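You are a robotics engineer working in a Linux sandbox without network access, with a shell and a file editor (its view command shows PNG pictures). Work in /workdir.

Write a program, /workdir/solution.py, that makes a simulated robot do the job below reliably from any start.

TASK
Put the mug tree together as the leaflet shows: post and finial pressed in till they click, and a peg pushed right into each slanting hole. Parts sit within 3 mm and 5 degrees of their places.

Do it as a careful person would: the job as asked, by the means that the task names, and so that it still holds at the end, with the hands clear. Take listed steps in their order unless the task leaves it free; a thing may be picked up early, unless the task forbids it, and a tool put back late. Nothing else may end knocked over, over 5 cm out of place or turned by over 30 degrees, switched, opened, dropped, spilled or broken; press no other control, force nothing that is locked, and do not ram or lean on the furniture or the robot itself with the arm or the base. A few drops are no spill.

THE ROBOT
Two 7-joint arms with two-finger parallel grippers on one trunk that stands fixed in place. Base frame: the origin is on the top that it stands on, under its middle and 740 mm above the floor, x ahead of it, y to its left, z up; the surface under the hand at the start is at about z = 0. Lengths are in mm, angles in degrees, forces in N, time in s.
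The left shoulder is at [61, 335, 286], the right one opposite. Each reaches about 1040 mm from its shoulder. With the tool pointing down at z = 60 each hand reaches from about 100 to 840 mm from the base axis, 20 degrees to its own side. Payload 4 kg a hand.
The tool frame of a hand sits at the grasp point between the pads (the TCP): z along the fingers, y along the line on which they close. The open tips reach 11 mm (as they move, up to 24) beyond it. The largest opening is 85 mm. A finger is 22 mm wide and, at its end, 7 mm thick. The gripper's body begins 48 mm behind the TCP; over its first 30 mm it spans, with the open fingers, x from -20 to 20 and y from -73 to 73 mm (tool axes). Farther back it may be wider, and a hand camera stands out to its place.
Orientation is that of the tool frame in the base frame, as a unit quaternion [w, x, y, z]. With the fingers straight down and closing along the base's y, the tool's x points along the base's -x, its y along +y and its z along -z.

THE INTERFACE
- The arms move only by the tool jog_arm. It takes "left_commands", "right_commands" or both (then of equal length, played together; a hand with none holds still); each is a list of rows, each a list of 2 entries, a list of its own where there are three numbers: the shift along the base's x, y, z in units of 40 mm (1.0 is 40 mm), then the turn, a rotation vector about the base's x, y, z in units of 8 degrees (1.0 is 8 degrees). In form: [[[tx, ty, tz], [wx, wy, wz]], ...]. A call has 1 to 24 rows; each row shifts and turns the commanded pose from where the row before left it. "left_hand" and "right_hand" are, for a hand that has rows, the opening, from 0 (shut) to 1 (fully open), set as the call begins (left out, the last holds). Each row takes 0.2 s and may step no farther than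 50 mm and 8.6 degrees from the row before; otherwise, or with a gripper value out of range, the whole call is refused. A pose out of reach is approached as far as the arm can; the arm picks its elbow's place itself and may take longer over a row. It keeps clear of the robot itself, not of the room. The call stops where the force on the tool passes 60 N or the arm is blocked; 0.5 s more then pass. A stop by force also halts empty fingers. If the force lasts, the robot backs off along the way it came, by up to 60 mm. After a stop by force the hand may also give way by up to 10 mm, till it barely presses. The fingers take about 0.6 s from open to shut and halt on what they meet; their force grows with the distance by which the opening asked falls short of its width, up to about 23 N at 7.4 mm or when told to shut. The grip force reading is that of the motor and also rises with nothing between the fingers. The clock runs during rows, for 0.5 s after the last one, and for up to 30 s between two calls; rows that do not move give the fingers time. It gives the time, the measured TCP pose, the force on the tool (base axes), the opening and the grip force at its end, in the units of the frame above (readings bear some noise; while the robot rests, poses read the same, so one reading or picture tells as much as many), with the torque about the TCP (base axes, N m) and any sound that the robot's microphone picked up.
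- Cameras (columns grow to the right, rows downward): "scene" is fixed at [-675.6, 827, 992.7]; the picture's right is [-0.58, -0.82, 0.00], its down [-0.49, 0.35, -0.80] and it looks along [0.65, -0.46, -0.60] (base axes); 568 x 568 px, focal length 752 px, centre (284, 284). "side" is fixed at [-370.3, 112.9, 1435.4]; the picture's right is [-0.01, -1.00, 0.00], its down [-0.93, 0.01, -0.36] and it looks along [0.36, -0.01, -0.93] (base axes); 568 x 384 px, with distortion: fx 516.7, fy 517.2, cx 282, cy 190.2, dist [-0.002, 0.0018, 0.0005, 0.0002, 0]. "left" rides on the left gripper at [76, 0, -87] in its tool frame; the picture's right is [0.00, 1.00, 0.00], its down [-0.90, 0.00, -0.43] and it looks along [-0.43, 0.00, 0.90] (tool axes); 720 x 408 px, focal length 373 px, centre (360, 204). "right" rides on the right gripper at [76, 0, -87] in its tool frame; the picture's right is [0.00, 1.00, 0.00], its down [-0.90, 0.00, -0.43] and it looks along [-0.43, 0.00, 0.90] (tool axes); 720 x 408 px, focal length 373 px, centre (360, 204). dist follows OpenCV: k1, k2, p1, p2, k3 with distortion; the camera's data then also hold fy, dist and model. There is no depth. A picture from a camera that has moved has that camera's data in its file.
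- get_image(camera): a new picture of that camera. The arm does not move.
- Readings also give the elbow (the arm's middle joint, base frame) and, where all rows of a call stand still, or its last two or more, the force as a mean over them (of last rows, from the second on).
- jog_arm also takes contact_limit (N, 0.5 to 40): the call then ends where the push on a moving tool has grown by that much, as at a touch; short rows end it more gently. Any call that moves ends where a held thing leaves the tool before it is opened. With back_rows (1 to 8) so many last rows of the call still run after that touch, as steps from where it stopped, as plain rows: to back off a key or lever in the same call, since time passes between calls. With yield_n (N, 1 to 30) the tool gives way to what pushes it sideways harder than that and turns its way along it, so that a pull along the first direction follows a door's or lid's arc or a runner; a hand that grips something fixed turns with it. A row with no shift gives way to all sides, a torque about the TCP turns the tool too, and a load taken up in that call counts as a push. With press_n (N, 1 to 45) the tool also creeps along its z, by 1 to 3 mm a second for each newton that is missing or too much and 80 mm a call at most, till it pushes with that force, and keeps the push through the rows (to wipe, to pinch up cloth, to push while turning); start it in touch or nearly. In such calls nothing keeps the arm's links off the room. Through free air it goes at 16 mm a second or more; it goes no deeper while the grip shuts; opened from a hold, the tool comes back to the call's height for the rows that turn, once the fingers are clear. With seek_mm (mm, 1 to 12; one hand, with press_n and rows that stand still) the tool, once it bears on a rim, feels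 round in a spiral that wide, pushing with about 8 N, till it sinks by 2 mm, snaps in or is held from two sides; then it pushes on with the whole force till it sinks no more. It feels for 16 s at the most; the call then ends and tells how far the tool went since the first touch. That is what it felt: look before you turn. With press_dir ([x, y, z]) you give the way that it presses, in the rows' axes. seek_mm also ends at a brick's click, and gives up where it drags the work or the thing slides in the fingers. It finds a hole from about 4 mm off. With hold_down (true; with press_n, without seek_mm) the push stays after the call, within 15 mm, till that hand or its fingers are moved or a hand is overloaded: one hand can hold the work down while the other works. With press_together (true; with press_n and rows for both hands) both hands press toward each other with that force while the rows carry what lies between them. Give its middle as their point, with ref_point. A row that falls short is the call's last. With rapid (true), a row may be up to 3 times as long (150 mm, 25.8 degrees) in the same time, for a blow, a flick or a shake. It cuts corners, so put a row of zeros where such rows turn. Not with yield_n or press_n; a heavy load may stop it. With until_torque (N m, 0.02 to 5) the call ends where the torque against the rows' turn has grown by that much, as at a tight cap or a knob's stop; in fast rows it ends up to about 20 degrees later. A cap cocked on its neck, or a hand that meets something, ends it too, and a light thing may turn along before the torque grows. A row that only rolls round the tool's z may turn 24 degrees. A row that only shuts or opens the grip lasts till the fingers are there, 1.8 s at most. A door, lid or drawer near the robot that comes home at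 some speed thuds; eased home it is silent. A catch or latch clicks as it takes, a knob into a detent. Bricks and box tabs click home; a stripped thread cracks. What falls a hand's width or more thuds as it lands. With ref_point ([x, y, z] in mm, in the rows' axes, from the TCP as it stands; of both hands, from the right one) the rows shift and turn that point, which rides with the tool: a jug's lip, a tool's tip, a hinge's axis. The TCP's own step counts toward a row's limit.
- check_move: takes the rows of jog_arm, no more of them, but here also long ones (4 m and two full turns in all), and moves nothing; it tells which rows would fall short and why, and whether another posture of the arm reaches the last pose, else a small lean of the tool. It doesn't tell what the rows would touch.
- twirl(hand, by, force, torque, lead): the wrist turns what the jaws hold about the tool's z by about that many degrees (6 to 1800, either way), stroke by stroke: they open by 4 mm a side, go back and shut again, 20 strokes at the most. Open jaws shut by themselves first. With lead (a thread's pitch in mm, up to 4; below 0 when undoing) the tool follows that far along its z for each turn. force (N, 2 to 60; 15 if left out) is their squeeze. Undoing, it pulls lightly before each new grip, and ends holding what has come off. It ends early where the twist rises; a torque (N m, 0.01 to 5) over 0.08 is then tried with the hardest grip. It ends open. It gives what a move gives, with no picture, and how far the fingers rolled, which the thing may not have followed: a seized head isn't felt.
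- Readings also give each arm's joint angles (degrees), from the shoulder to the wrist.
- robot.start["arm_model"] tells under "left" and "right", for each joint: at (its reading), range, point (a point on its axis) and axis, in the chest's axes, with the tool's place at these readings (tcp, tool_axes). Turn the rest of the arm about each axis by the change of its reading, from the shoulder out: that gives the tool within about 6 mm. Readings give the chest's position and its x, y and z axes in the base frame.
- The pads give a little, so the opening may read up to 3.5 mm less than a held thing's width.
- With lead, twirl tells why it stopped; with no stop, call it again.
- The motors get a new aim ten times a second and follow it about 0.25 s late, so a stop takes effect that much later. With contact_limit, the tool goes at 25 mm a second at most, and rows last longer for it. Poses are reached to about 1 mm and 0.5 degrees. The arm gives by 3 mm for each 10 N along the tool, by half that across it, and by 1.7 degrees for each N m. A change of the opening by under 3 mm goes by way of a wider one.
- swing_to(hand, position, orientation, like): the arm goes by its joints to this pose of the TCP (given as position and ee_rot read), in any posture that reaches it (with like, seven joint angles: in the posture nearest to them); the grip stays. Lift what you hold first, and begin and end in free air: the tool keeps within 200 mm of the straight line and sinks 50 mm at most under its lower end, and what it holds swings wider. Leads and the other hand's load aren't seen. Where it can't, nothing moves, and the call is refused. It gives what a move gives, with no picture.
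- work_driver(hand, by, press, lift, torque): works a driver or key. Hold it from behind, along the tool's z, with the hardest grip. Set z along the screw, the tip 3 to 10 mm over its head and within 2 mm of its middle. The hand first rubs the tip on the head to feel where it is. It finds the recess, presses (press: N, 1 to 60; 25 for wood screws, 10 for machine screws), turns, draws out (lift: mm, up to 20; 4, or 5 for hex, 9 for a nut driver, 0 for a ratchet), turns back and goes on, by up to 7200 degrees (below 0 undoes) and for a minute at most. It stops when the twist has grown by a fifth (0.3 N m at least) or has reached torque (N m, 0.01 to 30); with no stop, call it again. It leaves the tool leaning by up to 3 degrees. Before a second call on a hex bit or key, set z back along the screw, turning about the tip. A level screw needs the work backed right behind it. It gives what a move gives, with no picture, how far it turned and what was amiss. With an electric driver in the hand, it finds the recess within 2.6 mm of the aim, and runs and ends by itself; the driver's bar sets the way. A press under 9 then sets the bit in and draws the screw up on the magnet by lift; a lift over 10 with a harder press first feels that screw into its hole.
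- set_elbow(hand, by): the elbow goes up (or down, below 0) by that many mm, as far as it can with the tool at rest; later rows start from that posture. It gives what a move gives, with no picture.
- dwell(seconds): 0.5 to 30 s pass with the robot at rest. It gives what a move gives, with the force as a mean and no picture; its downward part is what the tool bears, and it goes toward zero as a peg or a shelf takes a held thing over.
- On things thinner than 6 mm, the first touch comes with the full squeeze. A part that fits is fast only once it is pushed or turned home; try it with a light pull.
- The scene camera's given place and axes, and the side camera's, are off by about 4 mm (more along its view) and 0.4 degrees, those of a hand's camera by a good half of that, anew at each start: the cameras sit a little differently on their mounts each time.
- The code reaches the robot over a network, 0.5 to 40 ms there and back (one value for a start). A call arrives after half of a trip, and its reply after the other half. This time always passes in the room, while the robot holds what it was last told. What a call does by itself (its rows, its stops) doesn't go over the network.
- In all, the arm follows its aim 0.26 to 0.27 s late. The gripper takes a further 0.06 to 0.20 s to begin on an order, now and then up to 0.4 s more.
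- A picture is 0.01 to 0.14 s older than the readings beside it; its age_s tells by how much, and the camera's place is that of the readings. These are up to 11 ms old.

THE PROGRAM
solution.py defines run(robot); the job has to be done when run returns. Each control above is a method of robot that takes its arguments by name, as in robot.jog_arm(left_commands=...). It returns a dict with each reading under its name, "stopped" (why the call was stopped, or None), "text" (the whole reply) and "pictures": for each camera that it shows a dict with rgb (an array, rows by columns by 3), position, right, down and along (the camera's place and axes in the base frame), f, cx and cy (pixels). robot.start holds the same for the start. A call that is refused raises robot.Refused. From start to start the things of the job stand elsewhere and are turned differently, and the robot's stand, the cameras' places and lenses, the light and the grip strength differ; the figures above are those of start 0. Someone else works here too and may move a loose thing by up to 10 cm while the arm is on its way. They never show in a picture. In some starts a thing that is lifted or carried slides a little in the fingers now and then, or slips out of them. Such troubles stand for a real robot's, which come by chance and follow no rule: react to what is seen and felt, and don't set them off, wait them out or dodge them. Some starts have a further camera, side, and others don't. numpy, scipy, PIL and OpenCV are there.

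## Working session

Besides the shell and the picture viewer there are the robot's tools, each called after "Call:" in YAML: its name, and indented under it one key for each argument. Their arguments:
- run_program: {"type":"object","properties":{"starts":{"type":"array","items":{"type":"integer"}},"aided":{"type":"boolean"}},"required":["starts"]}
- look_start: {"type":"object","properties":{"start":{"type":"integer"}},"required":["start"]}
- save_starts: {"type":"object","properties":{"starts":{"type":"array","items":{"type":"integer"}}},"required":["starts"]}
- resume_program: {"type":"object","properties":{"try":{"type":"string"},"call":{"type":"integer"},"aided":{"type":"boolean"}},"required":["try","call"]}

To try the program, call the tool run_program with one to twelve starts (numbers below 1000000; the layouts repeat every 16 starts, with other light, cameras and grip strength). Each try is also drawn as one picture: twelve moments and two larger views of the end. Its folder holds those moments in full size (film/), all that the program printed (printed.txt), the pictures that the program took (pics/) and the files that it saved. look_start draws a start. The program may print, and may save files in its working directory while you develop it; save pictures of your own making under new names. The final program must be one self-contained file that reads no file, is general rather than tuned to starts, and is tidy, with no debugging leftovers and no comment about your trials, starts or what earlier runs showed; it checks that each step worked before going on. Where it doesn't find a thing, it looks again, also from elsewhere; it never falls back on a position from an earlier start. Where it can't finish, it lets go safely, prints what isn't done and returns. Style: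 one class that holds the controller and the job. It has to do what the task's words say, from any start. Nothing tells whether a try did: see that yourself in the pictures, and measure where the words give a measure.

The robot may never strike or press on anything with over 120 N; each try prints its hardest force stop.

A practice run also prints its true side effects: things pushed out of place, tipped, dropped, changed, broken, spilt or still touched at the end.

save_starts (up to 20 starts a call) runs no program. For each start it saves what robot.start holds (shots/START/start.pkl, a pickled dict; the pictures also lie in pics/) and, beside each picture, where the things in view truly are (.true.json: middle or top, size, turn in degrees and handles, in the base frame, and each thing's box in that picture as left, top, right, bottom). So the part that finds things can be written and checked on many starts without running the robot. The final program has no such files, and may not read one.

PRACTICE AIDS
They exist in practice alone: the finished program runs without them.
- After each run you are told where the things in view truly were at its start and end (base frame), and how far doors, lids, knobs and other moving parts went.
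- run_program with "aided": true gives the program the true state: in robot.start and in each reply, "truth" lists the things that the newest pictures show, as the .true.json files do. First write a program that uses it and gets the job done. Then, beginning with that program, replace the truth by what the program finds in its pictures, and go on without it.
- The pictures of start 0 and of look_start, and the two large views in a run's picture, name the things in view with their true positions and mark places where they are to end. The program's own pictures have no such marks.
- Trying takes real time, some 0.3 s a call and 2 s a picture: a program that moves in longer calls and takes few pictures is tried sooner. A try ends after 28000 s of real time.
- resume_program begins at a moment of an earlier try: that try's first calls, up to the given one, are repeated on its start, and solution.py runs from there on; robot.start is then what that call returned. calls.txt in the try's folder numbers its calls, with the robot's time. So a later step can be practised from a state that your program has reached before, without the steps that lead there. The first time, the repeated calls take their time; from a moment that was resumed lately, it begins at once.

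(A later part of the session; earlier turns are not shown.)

```bash
cd /workdir && cat dev/see.py; cat mk.sh; cat dev/tail.py
```

```text
    # ---------------------------------------------------------------- pictures

    def look(self, hand):
        self.call('dwell', seconds=0.5)
        return self.view(hand, self.robot.get_image(camera=hand)['pictures'][hand])

    def view(self, hand, picture):
        """A hand camera's picture, sorted into kinds of stuff, with how far it sees before it meets the robot."""
        axes = Rotation.from_matrix(np.column_stack([picture['right'], picture['down'], picture['along']]))
        view = dict(hand=hand, given=rigid(axes.as_matrix(), picture['position']), focal=picture['f'],
                    centre=np.array([picture['cx'], picture['cy']]) - 0.5, rgb=picture['rgb'].astype(np.float32))
        smooth = cv2.GaussianBlur(view['rgb'], (0, 0), 0.7) + 2
        tint = np.log(smooth[..., ::2] / smooth[..., 1:2])
        if hand not in self.table_tint:
            cells = self.sample(np.dstack([tint, smooth[..., 1]]), self.project(view, CELLS[20:100, 130:330]))
            cells = cells[cells[..., 2] > 50][:, :2]
            blue = cells[:, 1] - cells[:, 0]
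            self.table_tint[hand] = np.median(cells[blue > np.percentile(blue, 90) - 0.12], axis=0)
        red, blue = np.moveaxis(tint - self.table_tint[hand], 2, 0)
        warm, yellow = red - 0.18, -0.17 - blue
        depth, hue = np.hypot(warm, yellow), np.degrees(np.arctan2(warm, yellow))
        lit = ramp(smooth.max(2), 25, 45)
        view['light'] = smooth.sum(2)
        view['table'] = ramp(np.hypot(red, blue), 0.14, 0.09) * lit
        view['paper'] = ramp(depth, 0.14, 0.09) * ramp(smooth[..., 1], 70, 100)
        view['cherry'] = ramp(depth, 0.25, 0.38) * ramp(abs(hue - 47), 12, 8) * lit
        view['oak'] = ramp(depth, 0.30, 0.38) * ramp(abs(hue - 31), 9, 5) * lit
        view['maple'] = ramp(abs(depth - 0.26), 0.16, 0.10) * ramp(abs(hue - 19), 15, 9) * lit
        fingers = hand_balls(self.opening(hand))
        robot = np.vstack([carry(self.tool(hand), fingers[fingers[:, 2] > -65]), self.arm_balls(hand)[:8],
                           self.arm_balls(self.other(hand), empty=True), *map(self.stand_balls, HANDS),
                           self.balls['mast'], rod((-90, 0, 100), (58, 0, 100), 32)])
        return self.veiled(dict(view, sight=np.full(lit.shape, 5000, np.float32)), robot)

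    def veiled(self, view, balls):
        """The view with its sight cut short where these balls are in the way."""
        balls, size = carry(np.linalg.inv(self.camera(view)), balls), view['sight'].shape[::-1]
        pixels = np.stack(np.meshgrid(*(np.arange(1.5, side, 4) for side in size)), 2)
        balls = balls[balls[:, 2] > -balls[:, 3]].astype(np.float32)
        along = unit(np.insert(pixels - view['centre'], 2, view['focal'], 2)).astype(np.float32) @ balls[:, :3].T
        chord = balls[:, 3] ** 2 - (balls[:, :3] ** 2).sum(1) + along ** 2
        sight = np.where((along > 0) & (chord > 0), along - np.sqrt(abs(chord)), 5000).min(2, initial=5000)
        return dict(view, sight=np.minimum(view['sight'], cv2.resize(sight, size, interpolation=cv2.INTER_NEAREST)))

    def camera(self, view):
        return view['given'] @ self.mount[view['hand']]

    def project(self, view, points):
        local = carry(np.linalg.inv(self.camera(view)), points)
        pixels = view['centre'] + view['focal'] * local[..., :2] / np.maximum(local[..., 2:], 20)
        return np.where(local[..., 2:] > 20, pixels, -99)

    @staticmethod
    def sample(image, pixels):
        flat = np.asarray(pixels, np.float32).reshape(-1, 2)
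        values = cv2.remap(image, np.resize(flat, (len(flat) // 1000 + 1, 1000, 2)), None, cv2.INTER_LINEAR)
        return values.reshape((-1,) + image.shape[2:])[:len(flat)].reshape(pixels.shape[:-1] + image.shape[2:])

    def look_up(self, view, kind, points):
        """How much of a kind of stuff shows at points, and whether the view could show these points at all."""
        pixels = self.project(view, points)
        seen = self.sample(view['sight'], pixels) > np.linalg.norm(points - self.camera(view)[:3, 3], axis=-1)
        return self.sample(view[kind], pixels) * seen, seen

    def edges(self, view, shape, frame, reach):
        """Points of the outline that the view should show, their normals and the pixels at which they were found."""
        edge, is_rim = outline(shape, carry(np.linalg.inv(frame), self.camera(view)[:3, 3]))
        points = carry(frame, edge[:, :3])
        pixels = self.project(view, points)
        normals = unit(edge[:, 3:] @ frame[:3, :3].T @ self.camera(view)[:3, :2])
        keep = np.unique(np.round(pixels / 3) @ (1, 5000), return_index=True)[1]
        keep = keep[self.look_up(view, 'light', points[keep])[1]]
        keep = keep[np.all(abs(pixels[keep] - view['centre']) < view['centre'] - 4, axis=1)]
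        distance = np.linalg.norm(points.mean(0) - self.camera(view)[:3, 3])
        points, pixels, normals, is_rim = points[keep], pixels[keep], normals[keep], is_rim[keep]
        reach = np.clip(reach * view['focal'] / distance, 2, 25)
        offsets = np.arange(-reach - 2, reach + 2.1, 0.5)
        lines, across = pixels[:, None] + offsets[:, None] * normals[:, None], normals[:, None, ::-1] * (1, -1)
        colour = np.mean([self.sample(view['rgb'], lines + side * across) for side in (-0.8, 0, 0.8)], 0)
        wood, light = self.sample(view[shape['wood']], lines), colour.sum(2) + 10
        step = np.linalg.norm(colour[:, 2:] - colour[:, :-2], axis=2)
        darker = ramp(light[:, 8:] / light[:, :-8], 0.75, 0.55)
        other = np.where(is_rim[:, None], darker, np.maximum(darker, 1 - wood[:, 8:]))
        peak = (step[:, 3:-3] >= step[:, 2:-4]) & (step[:, 3:-3] >= step[:, 4:-2])
        score = np.minimum(step[:, 3:-3], 40) * peak * wood[:, :-8] * other * (1 - 0.3 * abs(offsets[4:-4]) / reach)
        best, rows = score.argmax(1), np.arange(len(points))
        before, at, after = (step[rows, best + k] for k in (2, 3, 4))
        offset = offsets[best + 4] + 0.25 * (after - before) / np.maximum(2 * at - before - after, 1e-3)
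        found = score[rows, best] > 4
        return dict(points=points[found], normals=normals[found], at=(pixels + offset[:, None] * normals)[found],
                    rim=is_rim[found], expected=len(points), reach=reach)

    def misses(self, view, part, reach):
        """How far a body's outline is off in a view, and how that changes with the camera's mount and the body's pose."""
        mark = self.edges(view, part['shape'], part['frame'], reach)
        between = np.linalg.inv(self.camera(view)) @ part['pivot']
        points, normals = carry(np.linalg.inv(part['pivot']), mark['points']), mark['normals']
        local = carry(between, points)
        plane = local[:, :2] / local[:, 2:]
        pull = np.column_stack([normals, -(plane * normals).sum(1)]) * view['focal'] / local[:, 2:]
        own_pull = pull @ between[:3, :3]
        return dict(mark, miss=((view['centre'] + view['focal'] * plane - mark['at']) * normals).sum(1),
                    by_mount=-np.hstack([pull, np.radians(np.cross(local, pull))]),
                    by_body=np.column_stack([own_pull, np.radians(np.cross(points, own_pull)), np.ones(len(pull))]))

    def fit(self, views, bodies, reaches=(8, 5, 3, 1.5, 0.8), learn=False):
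        """Fit the bodies' outlines to the views, along with the cameras' mounts, looking so many mm for each edge.

        Gives their poses and the share of each outline that was found."""
        size, mounts, fitted = 12 + 7 * len(bodies), dict(self.mount), bodies
        prior = np.diag(np.concatenate([np.zeros(12)] + [np.append(part['doubt'], 0.4) ** -2.0 for part in bodies]))
        prior[:12, :12] = np.linalg.inv(self.mount_doubt)
        state = np.zeros(size)
        for reach in reaches:
            rows, expected = [], np.zeros(len(bodies))
            marks = []  # DEV
            for k, part, view in [(k, part, view) for k, part in enumerate(fitted) for view in part.get('views', views)]:
                mark, first = self.misses(view, part, reach), 6 * HANDS.index(view['hand'])
                jac = np.zeros((len(mark['miss']), size))
                jac[:, first:first + 6], jac[:, 12 + 7 * k:19 + 7 * k] = mark['by_mount'], mark['by_body']
                rows.append((jac, mark['miss'] + state[18 + 7 * k], np.where(mark['rim'], 2, 100 / max(len(jac), 25)),
                             np.full(len(jac), 0.3 * mark['reach'] + 0.3), np.full(len(jac), k)))
                expected[k] += mark['expected']
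                marks.append((view, mark))  # DEV
            jac, miss, trust, scale, owner = map(np.concatenate, zip(*rows))
            change = np.zeros(size)
            for _ in range(4):
                weighted = jac.T * trust / (1 + ((miss + jac @ change) / scale) ** 2) ** 2
                normal = prior + weighted @ jac
                change = -np.linalg.solve(normal, prior @ state + weighted @ miss)
            state += change
            self.mount = {hand: mounts[hand] @ nudge(state[6 * k:6 * k + 6]) for k, hand in enumerate(HANDS)}
            fitted = [displaced(part, state[12 + 7 * k:18 + 7 * k]) for k, part in enumerate(bodies)]
        shares = np.bincount(owner, abs(miss + jac @ change) < 1.2, len(bodies)) / np.maximum(expected, 30)
        self.dbg = dict(marks=marks, miss=miss + jac @ change, state=state, expected=expected, mount=self.mount, sd=np.sqrt(np.diag(np.linalg.inv(normal))))  # DEV
        if learn and shares.min() > 0.5:
            self.mount_doubt = np.linalg.inv(normal)[:12, :12] + np.diag(np.tile([0.25] * 3 + [0.05] * 3, 2) ** 2)
        else:
            self.mount = mounts
        return [part['frame'] for part in fitted], shares
#!/bin/bash
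cd /workdir
P="dev/head.py dev/shapes.py dev/core.py dev/see.py dev/find.py dev/job.py"
if [ "$1" = final ]; then cat $P dev/tail.py | grep -v '# DEV' > solution.py; else cat $P dev/dbg.py $(for f in "$@"; do echo dev/$f.py; done) > solution.py; fi
python3 -m py_compile solution.py


def run(robot):
    MugTree(robot).assemble()
```

```bash
cd /workdir && cat dev/find.py
```

```text
    # ---------------------------------------------------------------- finding things

    def match(self, views, shape, frames):
        """For each of many poses: how much more of the shape's wood shows inside its outline than around it."""
        heights = np.linspace(0.04, 0.96, 12) * shape['length']
        radii, axes = girth(shape, heights)[:, None], frames[:, None, :3, 2]
        spine = frames[:, None, :3, 3] + heights[:, None] * axes
        ends = frames[:, None, :3, 3] + np.repeat([-5, shape['length'] + 5], 3)[:, None] * axes
        sums = np.zeros((2, 2, len(frames)))
        for view in views:
            side = unit(np.cross(axes, spine - self.camera(view)[:3, 3]))
            inside = np.hstack([spine + way * radii * side for way in (-0.65, 0.65)])
            around = np.hstack([spine + way * (1.15 * radii + 3) * side for way in (-1, 1)] + [ends])
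            sums += [np.sum(self.look_up(view, shape['wood'], points), 2) for points in (inside, around)]
        return sums[0, 0] / np.maximum(sums[0, 1], 10) - sums[1, 0] / np.maximum(sums[1, 1], 1)

    def search(self, views, part, widen=1.0, tries=150):
        """The body at the pose that matches best within its doubt, and how well that matches."""
        best = np.zeros(6)
        for scale in np.array([1, 0.5, 0.25]) * widen:
            changes = np.vstack([best, best + self.random.normal(0, scale, (tries, 6)) * part['doubt']])
            scores = self.match(views, part['shape'], displaced(part, changes)['frame'])
            scores -= 0.02 * np.linalg.norm(changes / part['doubt'], axis=1)
            best = changes[scores.argmax()]
        return displaced(part, best), scores.max()

    def agreement(self, views, kind, height, least=2):
        """For each cell of the map, the share of the views that show this stuff at that height over it."""
        total, count = np.sum([self.look_up(view, kind, CELLS + height * Z) for view in views], 0)
        return total / np.maximum(count, least)

    def find_foot(self, views, ground):
        radius = np.hypot(*np.mgrid[-16:17, -16:17]) * CELL
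        disc, ring = radius < 60, abs(radius - 75) < 5
        cherry = self.agreement(views, 'cherry', 12, len(views) / 3)
        score = cv2.filter2D(cherry, -1, disc / disc.sum() - 0.5 * ring / ring.sum()) * ground
        return CELLS.reshape(-1, 3)[score.argmax()] if score.max() > 0.4 else None

    def chart(self, views):
        """Map the walls and the leaflets; gives the heights of all else on the table, and where that may be."""
        def shown(kind, height):
            return np.any([self.look_up(view, kind, CELLS + height * Z)[0] > 0.7 for view in views], 0)

        def patches(mask, least):
            labels = ndimage.label(ndimage.binary_opening(mask))[0]
            return (np.bincount(labels.ravel())[labels] * CELL ** 2 > least) & (labels > 0)

        self.bare |= patches(shown('table', 0), 20000)
        self.paper |= shown('paper', 0)
        self.boards = self.agreement(views, 'oak', 18) > 0.65
        xs, ys = (np.percentile(values, (0.1, 99.9)) for values in CELLS[self.bare, :2].T)
        self.fence(xs[1], *ys)
        x, y = CELLS[..., 0], CELLS[..., 1]
        table = (x > xs[0] + 10) & (y > ys[0] + 10) & (y < ys[1] - 10)
        leaflets = patches(self.paper & ~self.bare & table & (x > xs[0] + 200) & (x < xs[1] - 20), 8000)
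        behind = ndimage.grey_closing(np.cumsum(np.cumsum(leaflets, 0) > 0, 0) * CELL, (1, 41))
        self.leaflets = np.clip((behind - CELL / 2) / np.tan(np.radians(LEAFLET_LEAN)), 0, LEAFLET_HEIGHT)
        heights = np.full(x.shape, 80.0)
        for height in (60, 40, 20, 0):
            heights[shown('table', height) | shown('paper', height) | (shown('oak', height) & (height > 0))] = height
        ground = table & (behind == 0)
        return ndimage.grey_opening(heights * ground, 2), ground

    def fence(self, front, right, left):
        """Widen the space that is known to be free of walls."""
        self.bounds = np.maximum(self.bounds, (front, -right, left))
        for name, outward, bound in zip(('front', 'right', 'left'), (X, -Y, Y), self.bounds):
            self.solids[name] = -np.append(outward, bound)[None]

    def set_relief(self, heights):
        """Tabulate the distance from the leaflets and from the low things that are not known by their shapes."""
        balls = np.vstack([*self.balls.values(), (20, 0, 0, 55)])
        for x, y, _, radius in balls[balls[:, 2] < 80]:
            heights = np.where(np.hypot(CELLS[..., 0] - x, CELLS[..., 1] - y) < radius + 7, 20 * self.boards, heights)
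        levels = np.arange(0, LEAFLET_HEIGHT + 3 * CELL, CELL)
        free = levels + CELL / 2 > np.maximum(heights, self.leaflets)[..., None]
        self.relief = (ndimage.distance_transform_edt(free, CELL) - 0.6 * CELL).astype(np.float32)

    def candidates(self, views, shape, ground):
        """Likely poses of parts of a shape that stand or lie on this ground, each with how well it fits."""
        length, thick, inner = shape['length'], shape['profile'][1].max(), ndimage.binary_erosion(ground, iterations=4)
        for height, standing in ((min(0.8 * length, 85), True), (thick, False), (thick + 15, False)):
            labels, count = ndimage.label((self.agreement(views, shape['wood'], height) > 0.6) & ground, np.ones((3, 3)))
            for patch in (labels == label + 1 for label in range(count)):
                points, centre = CELLS[patch], CELLS[patch].mean(0)
                if standing:
                    guesses = [body(shape, rigid(at=centre + rise * Z), rigid(at=centre), (4, 4, 0.7, 0.7, 0.7, 0.1))
                               for rise in ((0.5, 8) if shape is FINIAL else (0.5,))]
                elif len(points) * CELL ** 2 > 0.4 * length * thick and inner[patch].mean() > 0.3:
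                    along = np.linalg.svd(points - centre, full_matrices=False)[2][0]
                    pivots = [pose(centre + height * Z, way, Z) for way in (along, -along)]
                    guesses = [body(shape, pivot @ rigid(at=-length / 2 * Z), pivot, (3, 4, length / 12, 6, 4, 0.1))
                               for pivot in pivots]
                else:
                    continue
                for guess, score in (self.search(views, guess, tries=60) for guess in guesses):
                    if score > 0.25:
                        (frame,), (share,) = self.fit(views, [guess], (6, 4, 2))
                        yield share + score / 2 + 0.1 * standing, frame

    def find_parts(self, views, ground):
        """Find the loose parts that are still wanted."""
        ground = ground & (np.linalg.norm(CELLS - self.tree[:3, 3] * (1, 1, 0), axis=2) > 69)
        wanted = [STEPS[step]['shape']['name'] for step in STEPS if step not in self.done]
        for part in [*self.held.values(), *self.loose.values()]:
            if part['shape']['name'] in wanted:
                wanted.remove(part['shape']['name'])
        found = [(score, shape, frame) for shape in (POST, PEG, FINIAL) if shape['name'] in wanted
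                 for score, frame in self.candidates(views, shape, ground)]
        for score, shape, frame in sorted(found, key=lambda entry: -entry[0]):
            balls = carry(frame, shape['balls'])
            known = np.vstack([self.balls[name] for name in ['tree', *self.loose]])
            apart = cdist(balls[:, :3], known[:, :3]) - known[:, 3]
            if score > 0.65 and shape['name'] in wanted and apart.min() > -2 and balls[:, 2].min() > 0:
                wanted.remove(shape['name'])
                self.note(f"{shape['name']} {len(self.loose)}", shape, frame)
        self.square_pegs()
        return not wanted

    def square_pegs(self):
        """Pegs that stand in their board are taken to have an edge along its rows."""
        pegs = [part for part in self.loose.values() if part['shape'] is PEG and part['frame'][2, 2] > 0.95]
        steps = [complex(*(a['frame'] - b['frame'])[:2, 3]) for a, b in itertools.combinations(pegs, 2)]
        along_rows = [step ** 4 for step in steps if abs(np.log(abs(step) / 76)) > 0.2 and abs(step) < 114]
        if along_rows:
            self.board_turn = np.degrees(np.angle(sum(along_rows))) / 4
        for peg in pegs:
            peg['frame'] = pose(peg['frame'][:3, 3], peg['frame'][:3, 2], bearing(self.board_turn + FACET / 2))

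    def forget(self, name):
        self.loose.pop(name, None)
        self.balls.pop(name, None)

    def centre(self, name):
        return carry(self.loose[name]['frame'], self.loose[name]['shape']['length'] / 2 * Z)

    def note(self, name, shape, frame):
        self.loose[name], self.balls[name] = dict(shape=shape, frame=frame), carry(frame, shape['balls'])

    # ---------------------------------------------------------------- the tree

    def hole(self, step, tree=None):
        return (self.tree if tree is None else tree) @ STEPS[step]['hole']

    def seat(self, step, tree=None):
        return self.hole(step, tree) @ rigid(at=-STEPS[step]['depth'] * Z)

    def rest(self, step, share=1.0):
        """The pose in which a step's part comes to rest, or on a share of the way down to it."""
        sag = share * EDGE_SAG * (step in PEG_STEPS)
        return self.seat(step) @ rigid(at=6 * Z) @ rigid(turn(Y, -sag)) @ rigid(at=-6 * Z)

    def filled(self):
        """The steps whose holes have a part in them, whether it sits well or not."""
        return self.done | (self.loose.keys() & STEPS.keys())

    def set_tree(self, frame):
        self.tree = frame
        parts = [carry(self.rest(step), STEPS[step]['shape']['balls']) for step in self.done - {'post'}]
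        self.balls['tree'] = np.vstack([carry(frame, (TRUNK if 'post' in self.done else FOOT)['balls']), *parts])

    def tree_body(self, tilt=0.1):
        """The tree as it stands, with its open holes."""
        shape = TRUNK if 'post' in self.done else FOOT
        for step in set(STEPS if 'post' in self.done else ['post']) - self.filled():
            if not any(self.inside(hand, step) for hand in self.held):
                shape = drilled(shape, [STEPS[step]['hole']], STEPS[step]['radius'])
        upright = pose(self.tree[:3, 3] * (1, 1, 0), Z, self.tree[:3, 0])
        return body(shape, upright, upright, (4, 4, 0.2, tilt, tilt, 3))

    def find_turn(self, views, span):
        """The tree's pose at the turn within a span that shows the most holes or pegs where they belong."""
        angles = np.arange(-span, span + 1, 1.5)
        trees, scores = spun(self.tree, angles), -abs(angles) / 1000
        for view, step in itertools.product(views, PEG_STEPS):
            holes = self.hole(step, trees)
            mouths, outward = holes[:, :3, 3], unit(holes[:, :3, 2] * (1, 1, 0))
            facing = ramp((unit(self.camera(view)[:3, 3] - mouths) * outward).sum(1), 0.15, 0.4)
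            inside = self.look_up(view, 'light', carry(holes, [(0, 0, 0), (0, 3, 0), (0, -3, 0)]))[0]
            around = np.minimum(*(self.look_up(view, 'light', mouths + rise * Z)[0] for rise in (-10, 10)))
            scores += facing * ramp(inside / (around[:, None] + 1), 0.8, 0.4).mean(1) * (inside.min(1) > 0)
            if step in self.filled():
                scores += self.look_up(view, 'maple', carry(holes, [(-0.09 * z, 0, z) for z in (15, 30, 45, 60)]))[0].mean(1) / 2
        if scores.max() < 0.4:
            raise Failed('the holes of the post are not to be seen')
        return trees[ndimage.uniform_filter1d(scores, 3).argmax()]

    def locate_tree(self, views, span=0, learn=False):
        """Fit the tree near where it is thought to be, first looking for its turn within a span of degrees."""
        if span and 'post' in self.done:
            (self.tree,), _ = self.fit(views, [dict(self.tree_body(), shape=TRUNK)], (12, 6, 3))
            self.tree = self.find_turn(views, span)
        (frame,), (share,) = self.fit(views, [self.tree_body()], learn=learn)
        if share < 0.35:
            raise Failed('the tree is not where it was')
        self.set_tree(frame)

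    def past_tree(self, views):
        """The views without what the foot and the post hide."""
        return [self.veiled(view, carry(self.tree, (TRUNK if 'post' in self.done else FOOT)['balls'])) for view in views]

    def in_hole(self, views, step):
        """The pose of the part that is in a step's hole, if one is."""
        seat, lean = self.rest(step), 3 if step in PEG_STEPS else 0.7
        views = self.past_tree(views)
        guess, score = self.search(views, body(STEPS[step]['shape'], seat, seat, (0.5, 0.5, 4, lean, lean, 0.1)))
        (frame,), (share,) = self.fit(views, [guess], (4, 2, 1, 0.7))
        return pose(frame[:3, 3], frame[:3, 2], seat[:3, 0]) if score > 0.25 and share > 0.35 else None

    def short_of(self, step, frame):
        """How far a part is from the bottom of a step's hole."""
        return (frame - self.seat(step))[:3, 3] @ self.seat(step)[:3, 2]

    def aside(self, step, frame):
        """By how many degrees a peg points to the side of its hole's axis."""
        return np.degrees(frame[:3, 2] @ self.hole(step)[:3, 1])

    def judge(self, step, frame, doubt=0.0):
        """Count a step as done if its part, seen at this pose, sits well; else note the part for touching up."""
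        good, on_facet = step in self.done, False
        self.done.discard(step)
        self.forget(step)
        if frame is not None:
            short = self.short_of(step, frame)
            if step in PEG_STEPS:
                sag, aside = SLANT - np.degrees(np.arcsin(frame[2, 2])), self.aside(step, frame)
                good = max(sag + 0.35, np.hypot(sag, min(abs(aside), 0.75 * sag))) < MOST_LEAN + doubt
                on_facet = sag * ramp(short, 11, 1) > EDGE_SAG + 0.5
            if good and short < 1.8:
                self.done.add(step)
            else:
                self.note(step, STEPS[step]['shape'], frame @ rigid(turn(Z, 0 if on_facet else FACET / 2)))
        self.set_tree(self.tree)
```

```bash
cd /workdir && sed -n 1,110p runs/037_start67/log.txt | cut -c1-260; ls runs/037_start67 | head -30; cat dev/dbg.py | head -120
```

```text
    1 jog_a l t=1.2 [502.8, 561.2, 400.5] F [0.0, -0.3, 0.3] o 85.3 q [-8, 29, 40, 56, -18, 101, -140]  
    2 jog_a r t=2.5 [375.8, -8.8, 401.0] F [0.1, -0.4, -0.2] o 85.2 q [42, 19, -4, 66, 1, 95, 133]  
> survey call 2 t=2.5
  best left look over the table [-0.16  0.1   0.12] 17 250
    3 swing l t=7.4 [375.8, 444.8, 474.1] F [0.6, -0.1, -0.1] o 85.3 q [-8, 2, 23, 75, -11, 102, -61]  
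    4 swing l t=12.1 [219.7, 345.9, 473.6] F [0.2, 0.7, -0.2] o 85.3 q [-13, -25, 1, 94, -4, 103, 17]  
  best right look over the table [-0.23  0.02  0.06] 18 250
    7 swing r t=17.1 [345.0, -228.0, 464.3] F [0.1, -0.2, -0.1] o 85.2 q [16, -4, -2, 81, -1, 98, 76]  
    8 swing r t=20.6 [213.3, -336.2, 463.7] F [-0.4, 0.1, -0.5] o 85.2 q [-12, -26, 0, 97, -4, 102, 20]  
  best right stand aside [0.73 0.73 0.79] 48 96
    11 swing r t=24.4 [320.1, -304.9, 430.1] F [-0.6, 0.1, 0.7] o 85.2 q [5, -7, 0, 90, 0, 97, 40]  
  best left look over the table [-0.81 -0.77 -0.77] 152 250
    12 swing l t=29.6 [179.5, 51.4, 376.5] F [0.4, -0.2, 0.2] o 85.3 q [-15, -14, -74, 96, -3, 83, -63]  
  best left look over the table [-0.34 -0.24 -0.2 ] 166 250
    15 swing l t=34.0 [305.4, 193.2, 369.8] F [0.9, 0.4, -0.3] o 85.3 q [-63, 14, -97, 96, 4, 88, -53]  
  best left look over the table [-0.15 -0.07 -0.03] 165 250
    18 swing l t=40.9 [256.3, 188.5, 355.5] F [0.6, 0.4, -0.1] o 85.3 q [-62, 24, -110, 102, 8, 87, 36]  
    19 swing l t=46.0 [211.0, 196.2, 348.6] F [0.7, -0.8, 0.6] o 85.3 q [-61, 34, -122, 109, 12, 87, 125]  
  best left look over the table [0.02 0.17 0.21] 159 250
    22 swing l t=50.8 [179.9, -19.2, 362.2] F [-0.1, -0.5, -0.3] o 85.3 q [-76, -22, -119, 80, -21, 99, 133]  
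  best left stand aside [0.84 0.85 0.92] 48 96
    25 swing l t=54.6 [319.8, 415.5, 429.5] F [0.7, 0.8, 0.0] o 85.3 q [-110, 16, -112, 88, 15, 98, 134]  
  best right look over the table [-0.58 -0.5  -0.37] 125 250
    26 swing r t=58.0 [287.6, -164.5, 379.8] F [-0.3, -0.5, -0.6] o 85.2 q [13, -8, -1, 104, -20, 83, -4]  
  best right look over the table [-0.27  0.11  0.14] 135 250
    29 swing r t=62.9 [241.1, -42.1, 352.6] F [0.2, -0.8, 0.4] o 85.2 q [40, -2, -14, 100, -4, 73, -55] dq [-14.79   0.28 -14.33  -0.37  -0.39  -0.1    0.71] 
  best right look over the table [0.17 0.18 0.21] 138 250
    32 swing r t=68.6 [225.6, -94.3, 366.1] F [-0.9, 0.8, 0.5] o 85.2 q [35, -8, -10, 103, -9, 79, 13]  
    33 swing r t=72.8 [199.2, -134.9, 379.4] F [0.2, -0.5, -0.2] o 85.2 q [33, -14, -3, 107, -14, 84, 80]  
    34 swing r t=76.9 [166.2, -161.6, 391.3] F [0.1, 0.4, -0.5] o 85.2 q [28, -21, 2, 110, -19, 90, 149]  
  best right look over the table [0.23 0.25 0.26] 146 250
    37 swing r t=82.5 [177.2, -192.2, 377.3] F [0.5, 0.1, 0.0] o 85.2 q [11, -28, 2, 118, -22, 87, 83]  
    38 swing r t=86.5 [185.8, -214.6, 357.7] F [-0.5, -0.6, -0.2] o 85.2 q [-9, -36, 0, 125, -26, 84, 18]  
  best right stand aside [0.82 0.82 0.89] 48 96
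    41 swing r t=90.0 [320.0, -304.5, 430.2] F [-0.8, 0.1, 0.3] o 85.2 q [4, -7, -1, 90, 0, 97, 40]  
  fit1 [6, 10, 14] foot [201.4  55.3  -0.2] el 90.0 az -31.3 yaw 0.0 share 0.96/799 d [-3.55  0.29 -0.15  0.02  0.03  0.  ] err [-0.5 -0.7 -0.2] 0 14.0
  cand post [(1.39, [339.0, -73.0, 24.0], -0.0), (1.35, [339.0, -73.0, 24.0], -0.0), (0.87, [356.0, 167.0, 23.0], -0.0), (0.67, [355.0, 164.0, 29.0], 0.0)]
  cand peg [(1.14, [294.0, 200.0, 0.0], 1.0), (1.08, [179.0, 243.0, 1.0], 1.0), (1.06, [239.0, 194.0, 0.0], 1.0), (1.06, [287.0, 254.0, 1.0], 1.0), (1.03, [184.0, 189.0, 0.0], 1.0), (1.0, [234.0, 249.0, 1.0], 1.0), (0.44, [127.0, -176.0, 0.0], 1.0)]
  cand finial [(1.3, [123.0, -181.0, 9.0], 1.0), (1.26, [123.0, -181.0, 7.0], 1.0), (0.78, [107.0, -204.0, 27.0], 0.2), (0.76, [137.0, -159.0, 37.0], -0.0), (0.76, [111.0, -204.0, 20.0], 0.4), (0.59, [135.0, -163.0, 24.0], 0.2)]
< survey cpu 24.2
> carry_out post call 41 t=90.0
> fetch post call 41 t=90.0
CHOOSE post 10 [('post 0', [349.0, 46.0, 22.0], [0.09, 1.0, -0.02])]
  plan post 0 right 38 lean 65 tilt 0.09 chances 2 cost 7.2
    42 jog_a r right_hand=0.55 t=111.8 [319.7, -304.5, 430.1] F [-0.4, 0.9, -0.1] o 47.2 q [4, -7, -1, 90, 0, 97, 40]  
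  best right take the post [7.17 7.89 8.17] 8 8
    43 swing r t=117.3 [400.1, -143.5, 302.7] F [0.3, 0.0, 0.0] o 47.2 q [40, 20, 14, 84, -2, 88, -53]  
    44 swing r t=122.7 [348.3, 26.2, 140.4] F [-0.3, 0.5, 0.0] o 47.2 q [77, 48, 32, 78, -5, 79, -145]  
    45 swing r t=124.0 [348.6, 89.7, 76.3] F [0.1, -0.1, 0.1] o 47.2 q [77, 59, 30, 65, -9, 82, -149]  
  fit2 [47] post [339.  -71.5  23.5] el -0.9 az 84.7 yaw 164.8 share 0.81/259 d [ 0.68  1.79  0.08  0.08 -0.01 -0.19] err [0.1 1.  1.7] 91 175.0
    48 jog_a r right_hand=0.55 t=126.0 [349.2, 91.6, 77.0] F [-0.5, 1.0, 0.4] o 47.2 q [77, 59, 30, 64, -9, 82, -149]  
    49 jog_a r contact_limit=8.00 t=128.5 [350.1, 75.7, 42.7] F [0.2, -0.7, 0.2] o 47.2 q [77, 60, 30, 70, -10, 76, -148]  ["stopped in row 6 (right hand): the force on the tool changed by as much as was asked; the commanded pose now lies on the row's line, as
    50 jog_a r right_hand=0.55 t=129.2 [350.0, 75.8, 42.9] F [0.7, -0.5, -0.3] o 47.2 q [77, 60, 30, 70, -10, 76, -148]  
    51 jog_a r t=130.8 [349.5, 99.2, 92.4] F [0.6, 0.2, 0.1] o 47.2 q [77, 59, 30, 62, -9, 84, -149]  
FAILED fetch stopped in row 6 (right hand): the force on the tool changed by as much as was asked; the commanded pose now lies on the row's line, as far along as the tool got
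< carry_out cpu 3.4
  best right stand aside [0.94 1.01 1.07] 48 96
    52 swing r t=132.3 [349.4, 35.9, 157.2] F [-0.5, 0.3, -0.7] o 47.2 q [78, 47, 32, 75, -5, 82, -145]  
    53 swing r t=136.2 [320.3, -304.4, 430.2] F [-0.7, -0.2, 0.3] o 47.2 q [5, -7, 0, 90, 0, 97, -140]  
    54 jog_a r right_hand=1.00 t=137.4 [320.2, -304.4, 430.2] F [0.4, 0.7, -0.1] o 85.3 q [5, -7, 0, 90, 0, 97, -140]  
> survey call 54 t=137.4
  best left look over the table [-0.78 -0.76 -0.75] 160 250
    55 swing l t=142.3 [308.8, 358.3, 404.8] F [0.6, 0.1, 0.5] o 85.3 q [-109, 18, -114, 94, 7, 95, 61]  
    56 swing l t=146.1 [296.4, 302.3, 388.2] F [-0.3, -0.5, 0.2] o 85.3 q [-123, 13, -120, 100, -7, 91, 0]  
  best left look over the table [-0.8  -0.72 -0.67] 143 250
    59 swing l t=152.3 [210.3, 71.0, 369.4] F [-0.2, -0.4, -1.1] o 85.3 q [-33, 14, -113, 100, 20, 83, -78]  
  best left look over the table [-0.34 -0.23 -0.18] 159 250
    62 swing l t=158.4 [221.5, 147.2, 367.9] F [-0.3, -0.1, 0.4] o 85.3 q [-56, 22, -124, 103, 15, 87, -6]  
    63 swing l t=162.7 [205.2, 211.4, 376.8] F [-0.1, 1.2, -0.1] o 85.3 q [-78, 29, -134, 107, 10, 90, 66]  
    64 swing l t=167.0 [168.7, 255.5, 386.8] F [0.2, -0.2, 0.3] o 85.3 q [-100, 36, -144, 110, 4, 94, 137]  
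    65 swing l t=168.8 [187.9, 265.1, 376.8] F [-0.1, 0.6, 0.3] o 85.3 q [-76, 45, -139, 110, 13, 96, 122]  
  best left look over the table [-0.18 -0.12 -0.08] 150 250
    68 swing l t=173.0 [230.3, 152.1, 336.2] F [-0.4, 0.0, 0.3] o 85.3 q [-54, 18, -100, 105, 0, 83, 132]  
  best left stand aside [0.84 0.89 0.95] 48 96
    71 swing l t=177.5 [320.3, 415.9, 430.0] F [0.4, 0.0, 0.0] o 85.3 q [-109, 16, -112, 88, 15, 98, 134]  
  best right look over the table [-0.8  -0.79 -0.73] 144 250
    72 swing r t=181.5 [321.3, -211.7, 413.5] F [0.0, -1.2, -0.2] o 85.3 q [14, -5, -2, 92, -7, 91, -85]  
    73 swing r t=185.0 [295.5, -120.7, 401.3] F [-0.2, -0.1, 0.3] o 85.3 q [22, -3, -6, 94, -13, 86, -29]  
  best right look over the table [-0.61 -0.46 -0.26] 138 250
    76 swing r t=191.5 [228.1, -119.4, 400.0] F [-0.1, -0.5, 0.9] o 85.3 q [32, -10, -2, 100, -15, 86, 53]  
    77 swing r t=196.3 [164.2, -128.4, 393.8] F [0.3, 0.3, -0.5] o 85.3 q [41, -18, 1, 107, -16, 86, 135]  
  best right look over the table [0.15 0.15 0.16] 153 250
    80 swing r t=199.2 [177.1, -62.1, 387.6] F [0.7, -0.1, 0.5] o 85.3 q [50, -6, -2, 99, -14, 84, 124]  
  best right look over the table [0.12 0.14 0.16] 126 250
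    83 swing r t=204.8 [177.4, -62.9, 365.0] F [0.4, 0.1, 0.2] o 85.3 q [56, -7, -4, 103, -6, 78, 58]  
    84 swing r t=208.9 [177.9, -57.1, 349.1] F [0.2, 0.3, -0.1] o 85.3 q [64, -8, -5, 107, 2, 73, -10]  
    85 swing r t=213.0 [175.0, -44.0, 340.1] F [-0.6, -0.4, 0.6] o 85.3 q [72, -9, -4, 111, 10, 67, -76]  
  best right stand aside [0.84 0.85 0.91] 48 96
    88 swing r t=218.1 [319.9, -304.8, 430.3] F [0.2, 0.1, -0.3] o 85.3 q [8, -7, 2, 90, 0, 97, -96]  
  fit3 [58, 61, 67] foot [201.3  55.3  -0.3] el 90.0 az 53.1 yaw -0.0 share 0.97/651 d [ 1.34  0.27 -0.27 -0.03  0.02 -0.  ] err [-0.7 -0.7 -0.3] 0 14.0
  cand post [(1.39, [342.0, -73.0, 22.0], -0.0), (1.33, [342.0, -73.0, 23.0], -0.0), (0.85, [360.0, 166.0, 24.0], -0.0), (0.69, [357.0, 165.0, 27.0], 0.0)]
  cand peg [(1.15, [179.0, 243.0, 0.0], 1.0), (1.14, [294.0, 200.0, -0.0], 1.0), (1.11, [288.0, 254.0, 0.0], 1.0), (1.06, [239.0, 195.0, 0.0], 1.0), (1.04, [184.0, 189.0, 0.0], 1.0), (1.03, [234.0, 248.0, 0.0], 1.0), (0.44, [122.0, -174.0, 1.0], 1.0), (0.44, [
  cand finial [(1.34, [122.0, -181.0, 9.0], 1.0), (1.3, [122.0, -182.0, 6.0], 1.0), (0.84, [114.0, -209.0, 25.0], 0.1), (0.83, [135.0, -156.0, 37.0], -0.0), (0.83, [112.0, -209.0, 28.0], 0.0), (0.79, [127.0, -154.0, 36.0], 0.0)]
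< survey cpu 21.7
> carry_out post call 88 t=218.1
> fetch post call 88 t=218.1
CHOOSE post 11 [('post 0', [352.0, 46.0, 21.0], [0.09, 1.0, -0.01])]
> shove post 0 call 88 t=218.1
    89 jog_a l left_hand=0.00 t=237.9 [320.3, 415.5, 429.8] F [0.2, 1.3, -0.1] o 0.0 q [-109, 16, -112, 88, 15, 98, 134]  
  best left push the post 0 [-1.55 -1.2  -1.04] 8 424
    90 swing l t=243.6 [412.0, 244.0, 294.1] F [0.2, -0.4, -0.8] o 0.0 q [-94, -14, -120, 108, 22, 61, 37]  
    91 swing l t=249.5 [337.3, 151.7, 82.8] F [-0.2, -0.7, -0.4] o 0.0 q [-89, -40, -141, 130, 35, 25, -66]  
    92 jog_a l contact_limit=6.00 t=252.4 [361.8, 172.1, 47.3] F [-0.3, 1.7, 6.4] o 0.0 q [-93, -48, -138, 131, 36, 14, -67]  ["stopped in row 6 (left hand): the force on the tool changed by as much as was asked; the commanded pose now lies on the row's line, 
    93 jog_a l left_hand=0.00 t=253.1 [361.6, 171.9, 47.4] F [0.0, 1.3, 6.2] o 0.0 q [-92, -48, -138, 131, 36, 14, -67]  
    94 jog_a l t=254.7 [332.6, 148.8, 87.7] F [-0.8, 0.0, 0.3] o 0.0 q [-88, -40, -140, 129, 32, 26, -65]  
FAILED shove stopped in row 6 (left hand): the force on the tool changed by as much as was asked; the commanded pose now lies on the row's line, as far along as the tool got
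FAILED fetch no part for the post was within sight and reach
< carry_out cpu 2.0
    95 jog_a l left_hand=0.24 t=255.6 [332.6, 148.8, 87.6] F [0.1, 0.8, 0.9] o 19.9 q [-88, -40, -140, 129, 32, 26, -65]  
  best left stand aside [1.03 1.03 1.1 ] 48 96
calls.txt
ck1044.gz
ck1063.gz
ck1108.gz
ck1131.gz
ck1171.gz
ck1218.gz
ck124.gz
ck1272.gz
ck1293.gz
ck1333.gz
ck164.gz
ck199.gz
ck238.gz
ck280.gz
ck321.gz
ck359.gz
ck405.gz
ck41.gz
ck448.gz
ck497.gz
ck535.gz
ck580.gz
ck618.gz
ck662.gz
ck697.gz
ck742.gz
ck786.gz
ck826.gz
ck849.gz

# ---- development helpers
import time, pickle, traceback, os
np.set_printoptions(precision=2, suppress=True, linewidth=200)
LOG=open('log.txt','w'); LOOKS=open('looks.pkl','wb')
def log(*a): print(*a,file=LOG,flush=True)
def extra(r): return [l for l in r['text'].split('\n') if not l.startswith(('left_','right_','chest','time_s')) and 'joints allow' not in l and not l.startswith(('head pan','stops so'))]
def tr(r,n='m'): return [(t['name'][-4:],t['centre'],t['yaw'],t['tilt']) for t in r.get('truth',[]) if t['name'].startswith(('mug','maple')) and n in t['name']]
def brief(F): return f"{F[:3,3].round(1)} el {np.degrees(np.arcsin(np.clip(F[2,2],-1,1))):.1f} az {np.degrees(np.arctan2(F[1,2],F[0,2])):.1f} yaw {np.degrees(np.arctan2(F[1,0],F[0,0])):.1f}"
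class Dev(MugTree):
    ncall=0; nfit=0; quiet=0; depth=0
    def call(s,c,**a):
        try: ret=super().call(c,**a)
        except Failed: s.ncall+=1; log('   LOST',s.ncall,extra(s.now)); raise
        s.ncall+=1; r=s.now
        if c=='dwell': return ret
        h=a.get('hand') or ('left' if 'left_commands' in a else 'right')
        d=''
        if c=='swing_to' and abs(s.joints(h)-a['like']).max()>8: d=f"dq {s.joints(h)-a['like']}"
        log('   ',s.ncall,c[:5],h[0],*[f'{k}={float(v):.2f}' for k,v in a.items() if k not in('hand','position','orientation','like','press_dir') and 'commands' not in k],f"t={r['time_s']}",r[h+'_position'],'F',r[h+'_force'],'o',r[h+'_opening'],'q',np.round(s.joints(h)).astype(int).tolist(),d,extra(r) or '')
        return ret
    def fit(s,views,bodies,*a,**k):
        fr,sh=super().fit(views,bodies,*a,**k)
        if s.quiet: return fr,sh
        s.nfit+=1
        for j,(b,F) in enumerate(zip(bodies,fr)):
            c=carry(F,b['shape']['length']/2*Z); T=[t for t in s.now.get('truth',[]) if b['shape']['name'] in t['name'] and t['name'].startswith('m')]
            if b['shape']['name']=='tree': c=carry(F,126*Z); T=[t for t in s.now.get('truth',[]) if t['name']=='mug tree post']
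            t=min(T,key=lambda t:np.linalg.norm(c-t['centre'])) if T else None
            log(f"  fit{s.nfit}",[v['n'] for v in views][:3],b['shape']['name'],brief(F),f"share {sh[j]:.2f}/{s.dbg['expected'][j]:.0f}",'d',s.dbg['state'][12+7*j:18+7*j],t and f"err {(c-t['centre']).round(1)} {t['tilt']} {t['yaw']}")
        if len(views)<=3:
            out=[]; keep=s.mount; s.mount=s.dbg['mount']
            for v in views:
                im=v['rgb'].astype(np.uint8)[...,::-1].copy(); im[v['sight']<150]//=2
                for (w,m),es in zip(s.dbg['marks'],np.split(s.dbg['miss'],np.cumsum([len(m['miss']) for _,m in s.dbg['marks']]))):
                    if w['n']==v['n']:
                        for q,e in zip(m['at']+es[:,None]*m['normals'],es): cv2.circle(im,tuple(int(round(x*16)) for x in q),12,(0,255,0) if abs(e)<1.2 else (0,0,255),-1,cv2.LINE_AA,4)
                out.append(im)
            s.mount=keep; cv2.imwrite(f'fit{s.nfit:03d}.jpg',np.hstack(out))
        return fr,sh
    def candidates(s,views,shape,ground):
        s.quiet=1; r=sorted(super().candidates(views,shape,ground),key=lambda r:-r[0]); s.quiet=0
        log('  cand',shape['name'],[(round(float(a),2),F[:3,3].round().tolist(),round(float(F[2,2]),1)) for a,F in r[:8]]); return r
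    def swing_to_best(s,h,j,c,p):
        log('  best',h,p,np.sort(c)[:3],np.isfinite(c).sum(),len(c)); return super().swing_to_best(h,j,c,p)
    def view(s,h,p):
        v=super().view(h,p); s.ncall+=1; v['n']=s.ncall
        pickle.dump(dict(n=s.ncall,hand=h,now={k:x for k,x in s.now.items() if k!='pictures'},given=v['given'],state={k:getattr(s,k) for k in('mount','mount_doubt','tree','done','table_tint')},held={k:(p['shape']['name'],p['grasp']) for k,p in s.held.items()}),LOOKS); LOOKS.flush()
        return v
    def measure(s,h,v,tilt=None,**k):
        super().measure(h,v,tilt,**k)
        if tilt: log('  tip',carry(np.linalg.inv(s.hole(s.step)),s.carried(h)[:3,3]),'lean',np.degrees((np.linalg.inv(s.hole(s.step))@s.carried(h))[:2,2]),'tree tilt',np.degrees(s.tree[:2,2]))
    def in_hole(s,v,step):
        s.quiet=len(v)>2 or len(s.done)<2 and step!=getattr(s,'step',0); F=super().in_hole(v,step); s.quiet=0
        if F is None: return F
        return F
    def judge(s,step,F,**k):
        super().judge(step,F,**k)
        if F is None: return
        R=np.linalg.inv(s.seat(step))@F; c=carry(F,44.5*Z); T=[t for t in s.now.get('truth',[]) if t['name']=='maple peg' and np.linalg.norm(c-t['centre'])<8]; r=''
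        if T and step in PEG_STEPS:
            h=bearing(T[0]['yaw']); x=(h-Z*(h@F[:3,2])/F[2,2])@pose(c,F[:3,2],s.hole(step)[:3,0])[:3,:3]
            r=f"TRUE tilt {T[0]['tilt']} roll {(np.degrees(np.arctan2(x[1],x[0]))+15)%30-15:+.1f} tree {[round((t['yaw']-np.degrees(np.arctan2(s.tree[1,0],s.tree[0,0]))+90)%180-90,1) for t in s.now['truth'] if t['name']=='mug tree post']}".replace('np.float64','')
        log('  judge',step,'OK ' if step in s.done else 'BAD',R[:3,3].round(1),f'sag {-np.degrees(R[0,2]):.2f} aside {np.degrees(R[1,2]):+.2f}',r)
    def effort(s,t):
        r=super().effort(t); log('  effort',r); return r
def traced(name):
    f=getattr(Dev,name)
    def g(s,*a,**k):
        t=time.process_time(); log('>',name,*[x for x in a if isinstance(x,str)],f"call {s.ncall} t={s.now['time_s']}")
        try: return f(s,*a,**k)
        except Failed as e:
            if not hasattr(e,'told'): log('FAILED',name,e); e.told=1
            raise
        finally:
            if name in('survey','carry_out'): log('<',name,f'cpu {time.process_time()-t:.1f}')
    setattr(Dev,name,g)
for n in 'survey inspect fetch shove lay_down turn_tree offer slide press draw_out carry_out'.split(): traced(n)
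def run(robot):
    s=Dev(robot); t=time.time()
    try: s.assemble()
    except Exception: log(traceback.format_exc()); print(traceback.format_exc()[-600:])
    log('END',sorted(s.done),time.time()-t,time.process_time(),tr(s.now))
_co=Dev.carry_out
def _carry_out(s,step):
    d={k:v for k,v in s.__dict__.items() if k not in('robot','now','dbg','relief')}; d['relief']=s.relief.astype(np.float16)
    d['loose']={k:dict(p,shape=p['shape']['name']) for k,p in s.loose.items()}; d['held']={k:dict(p,shape=p['shape']['name']) for k,p in s.held.items()}
    import gzip; s.step=step
    if CHECK: pickle.dump(d,gzip.open(f'ck{s.ncall}.gz','wb',1))
    return _co(s,step)
Dev.carry_out=_carry_out; CHECK=False
def rolls(r):
    T=r.get('truth',[]); p=[t for t in T if t['name']=='mug tree post']
    if not p: return ''
    c=np.array(p[0]['centre']); o={}
    for t in T:
        d=np.array(t['centre'])-c
        if t['name']=='maple peg' and np.hypot(*d[:2])<47 and t['centre'][2]>100:
            az=np.degrees(np.arctan2(d[1],d[0])); k=int(round((az-p[0]['yaw'])/60))%6; e=np.radians(t['yaw']-p[0]['yaw']-60*k)
            o[(0,2,4,1,3,5)[k]]=f"{t['tilt']}/{(np.degrees(np.arctan2(np.sin(e),-np.cos(e)/np.cos(np.radians(t['tilt']))))+15)%30-15:+3.0f}"
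    return f"t={r['time_s']:.0f} yaw {p[0]['yaw']:.0f} "+' '.join(o.get(k,'  --  ') for k in range(6))
```

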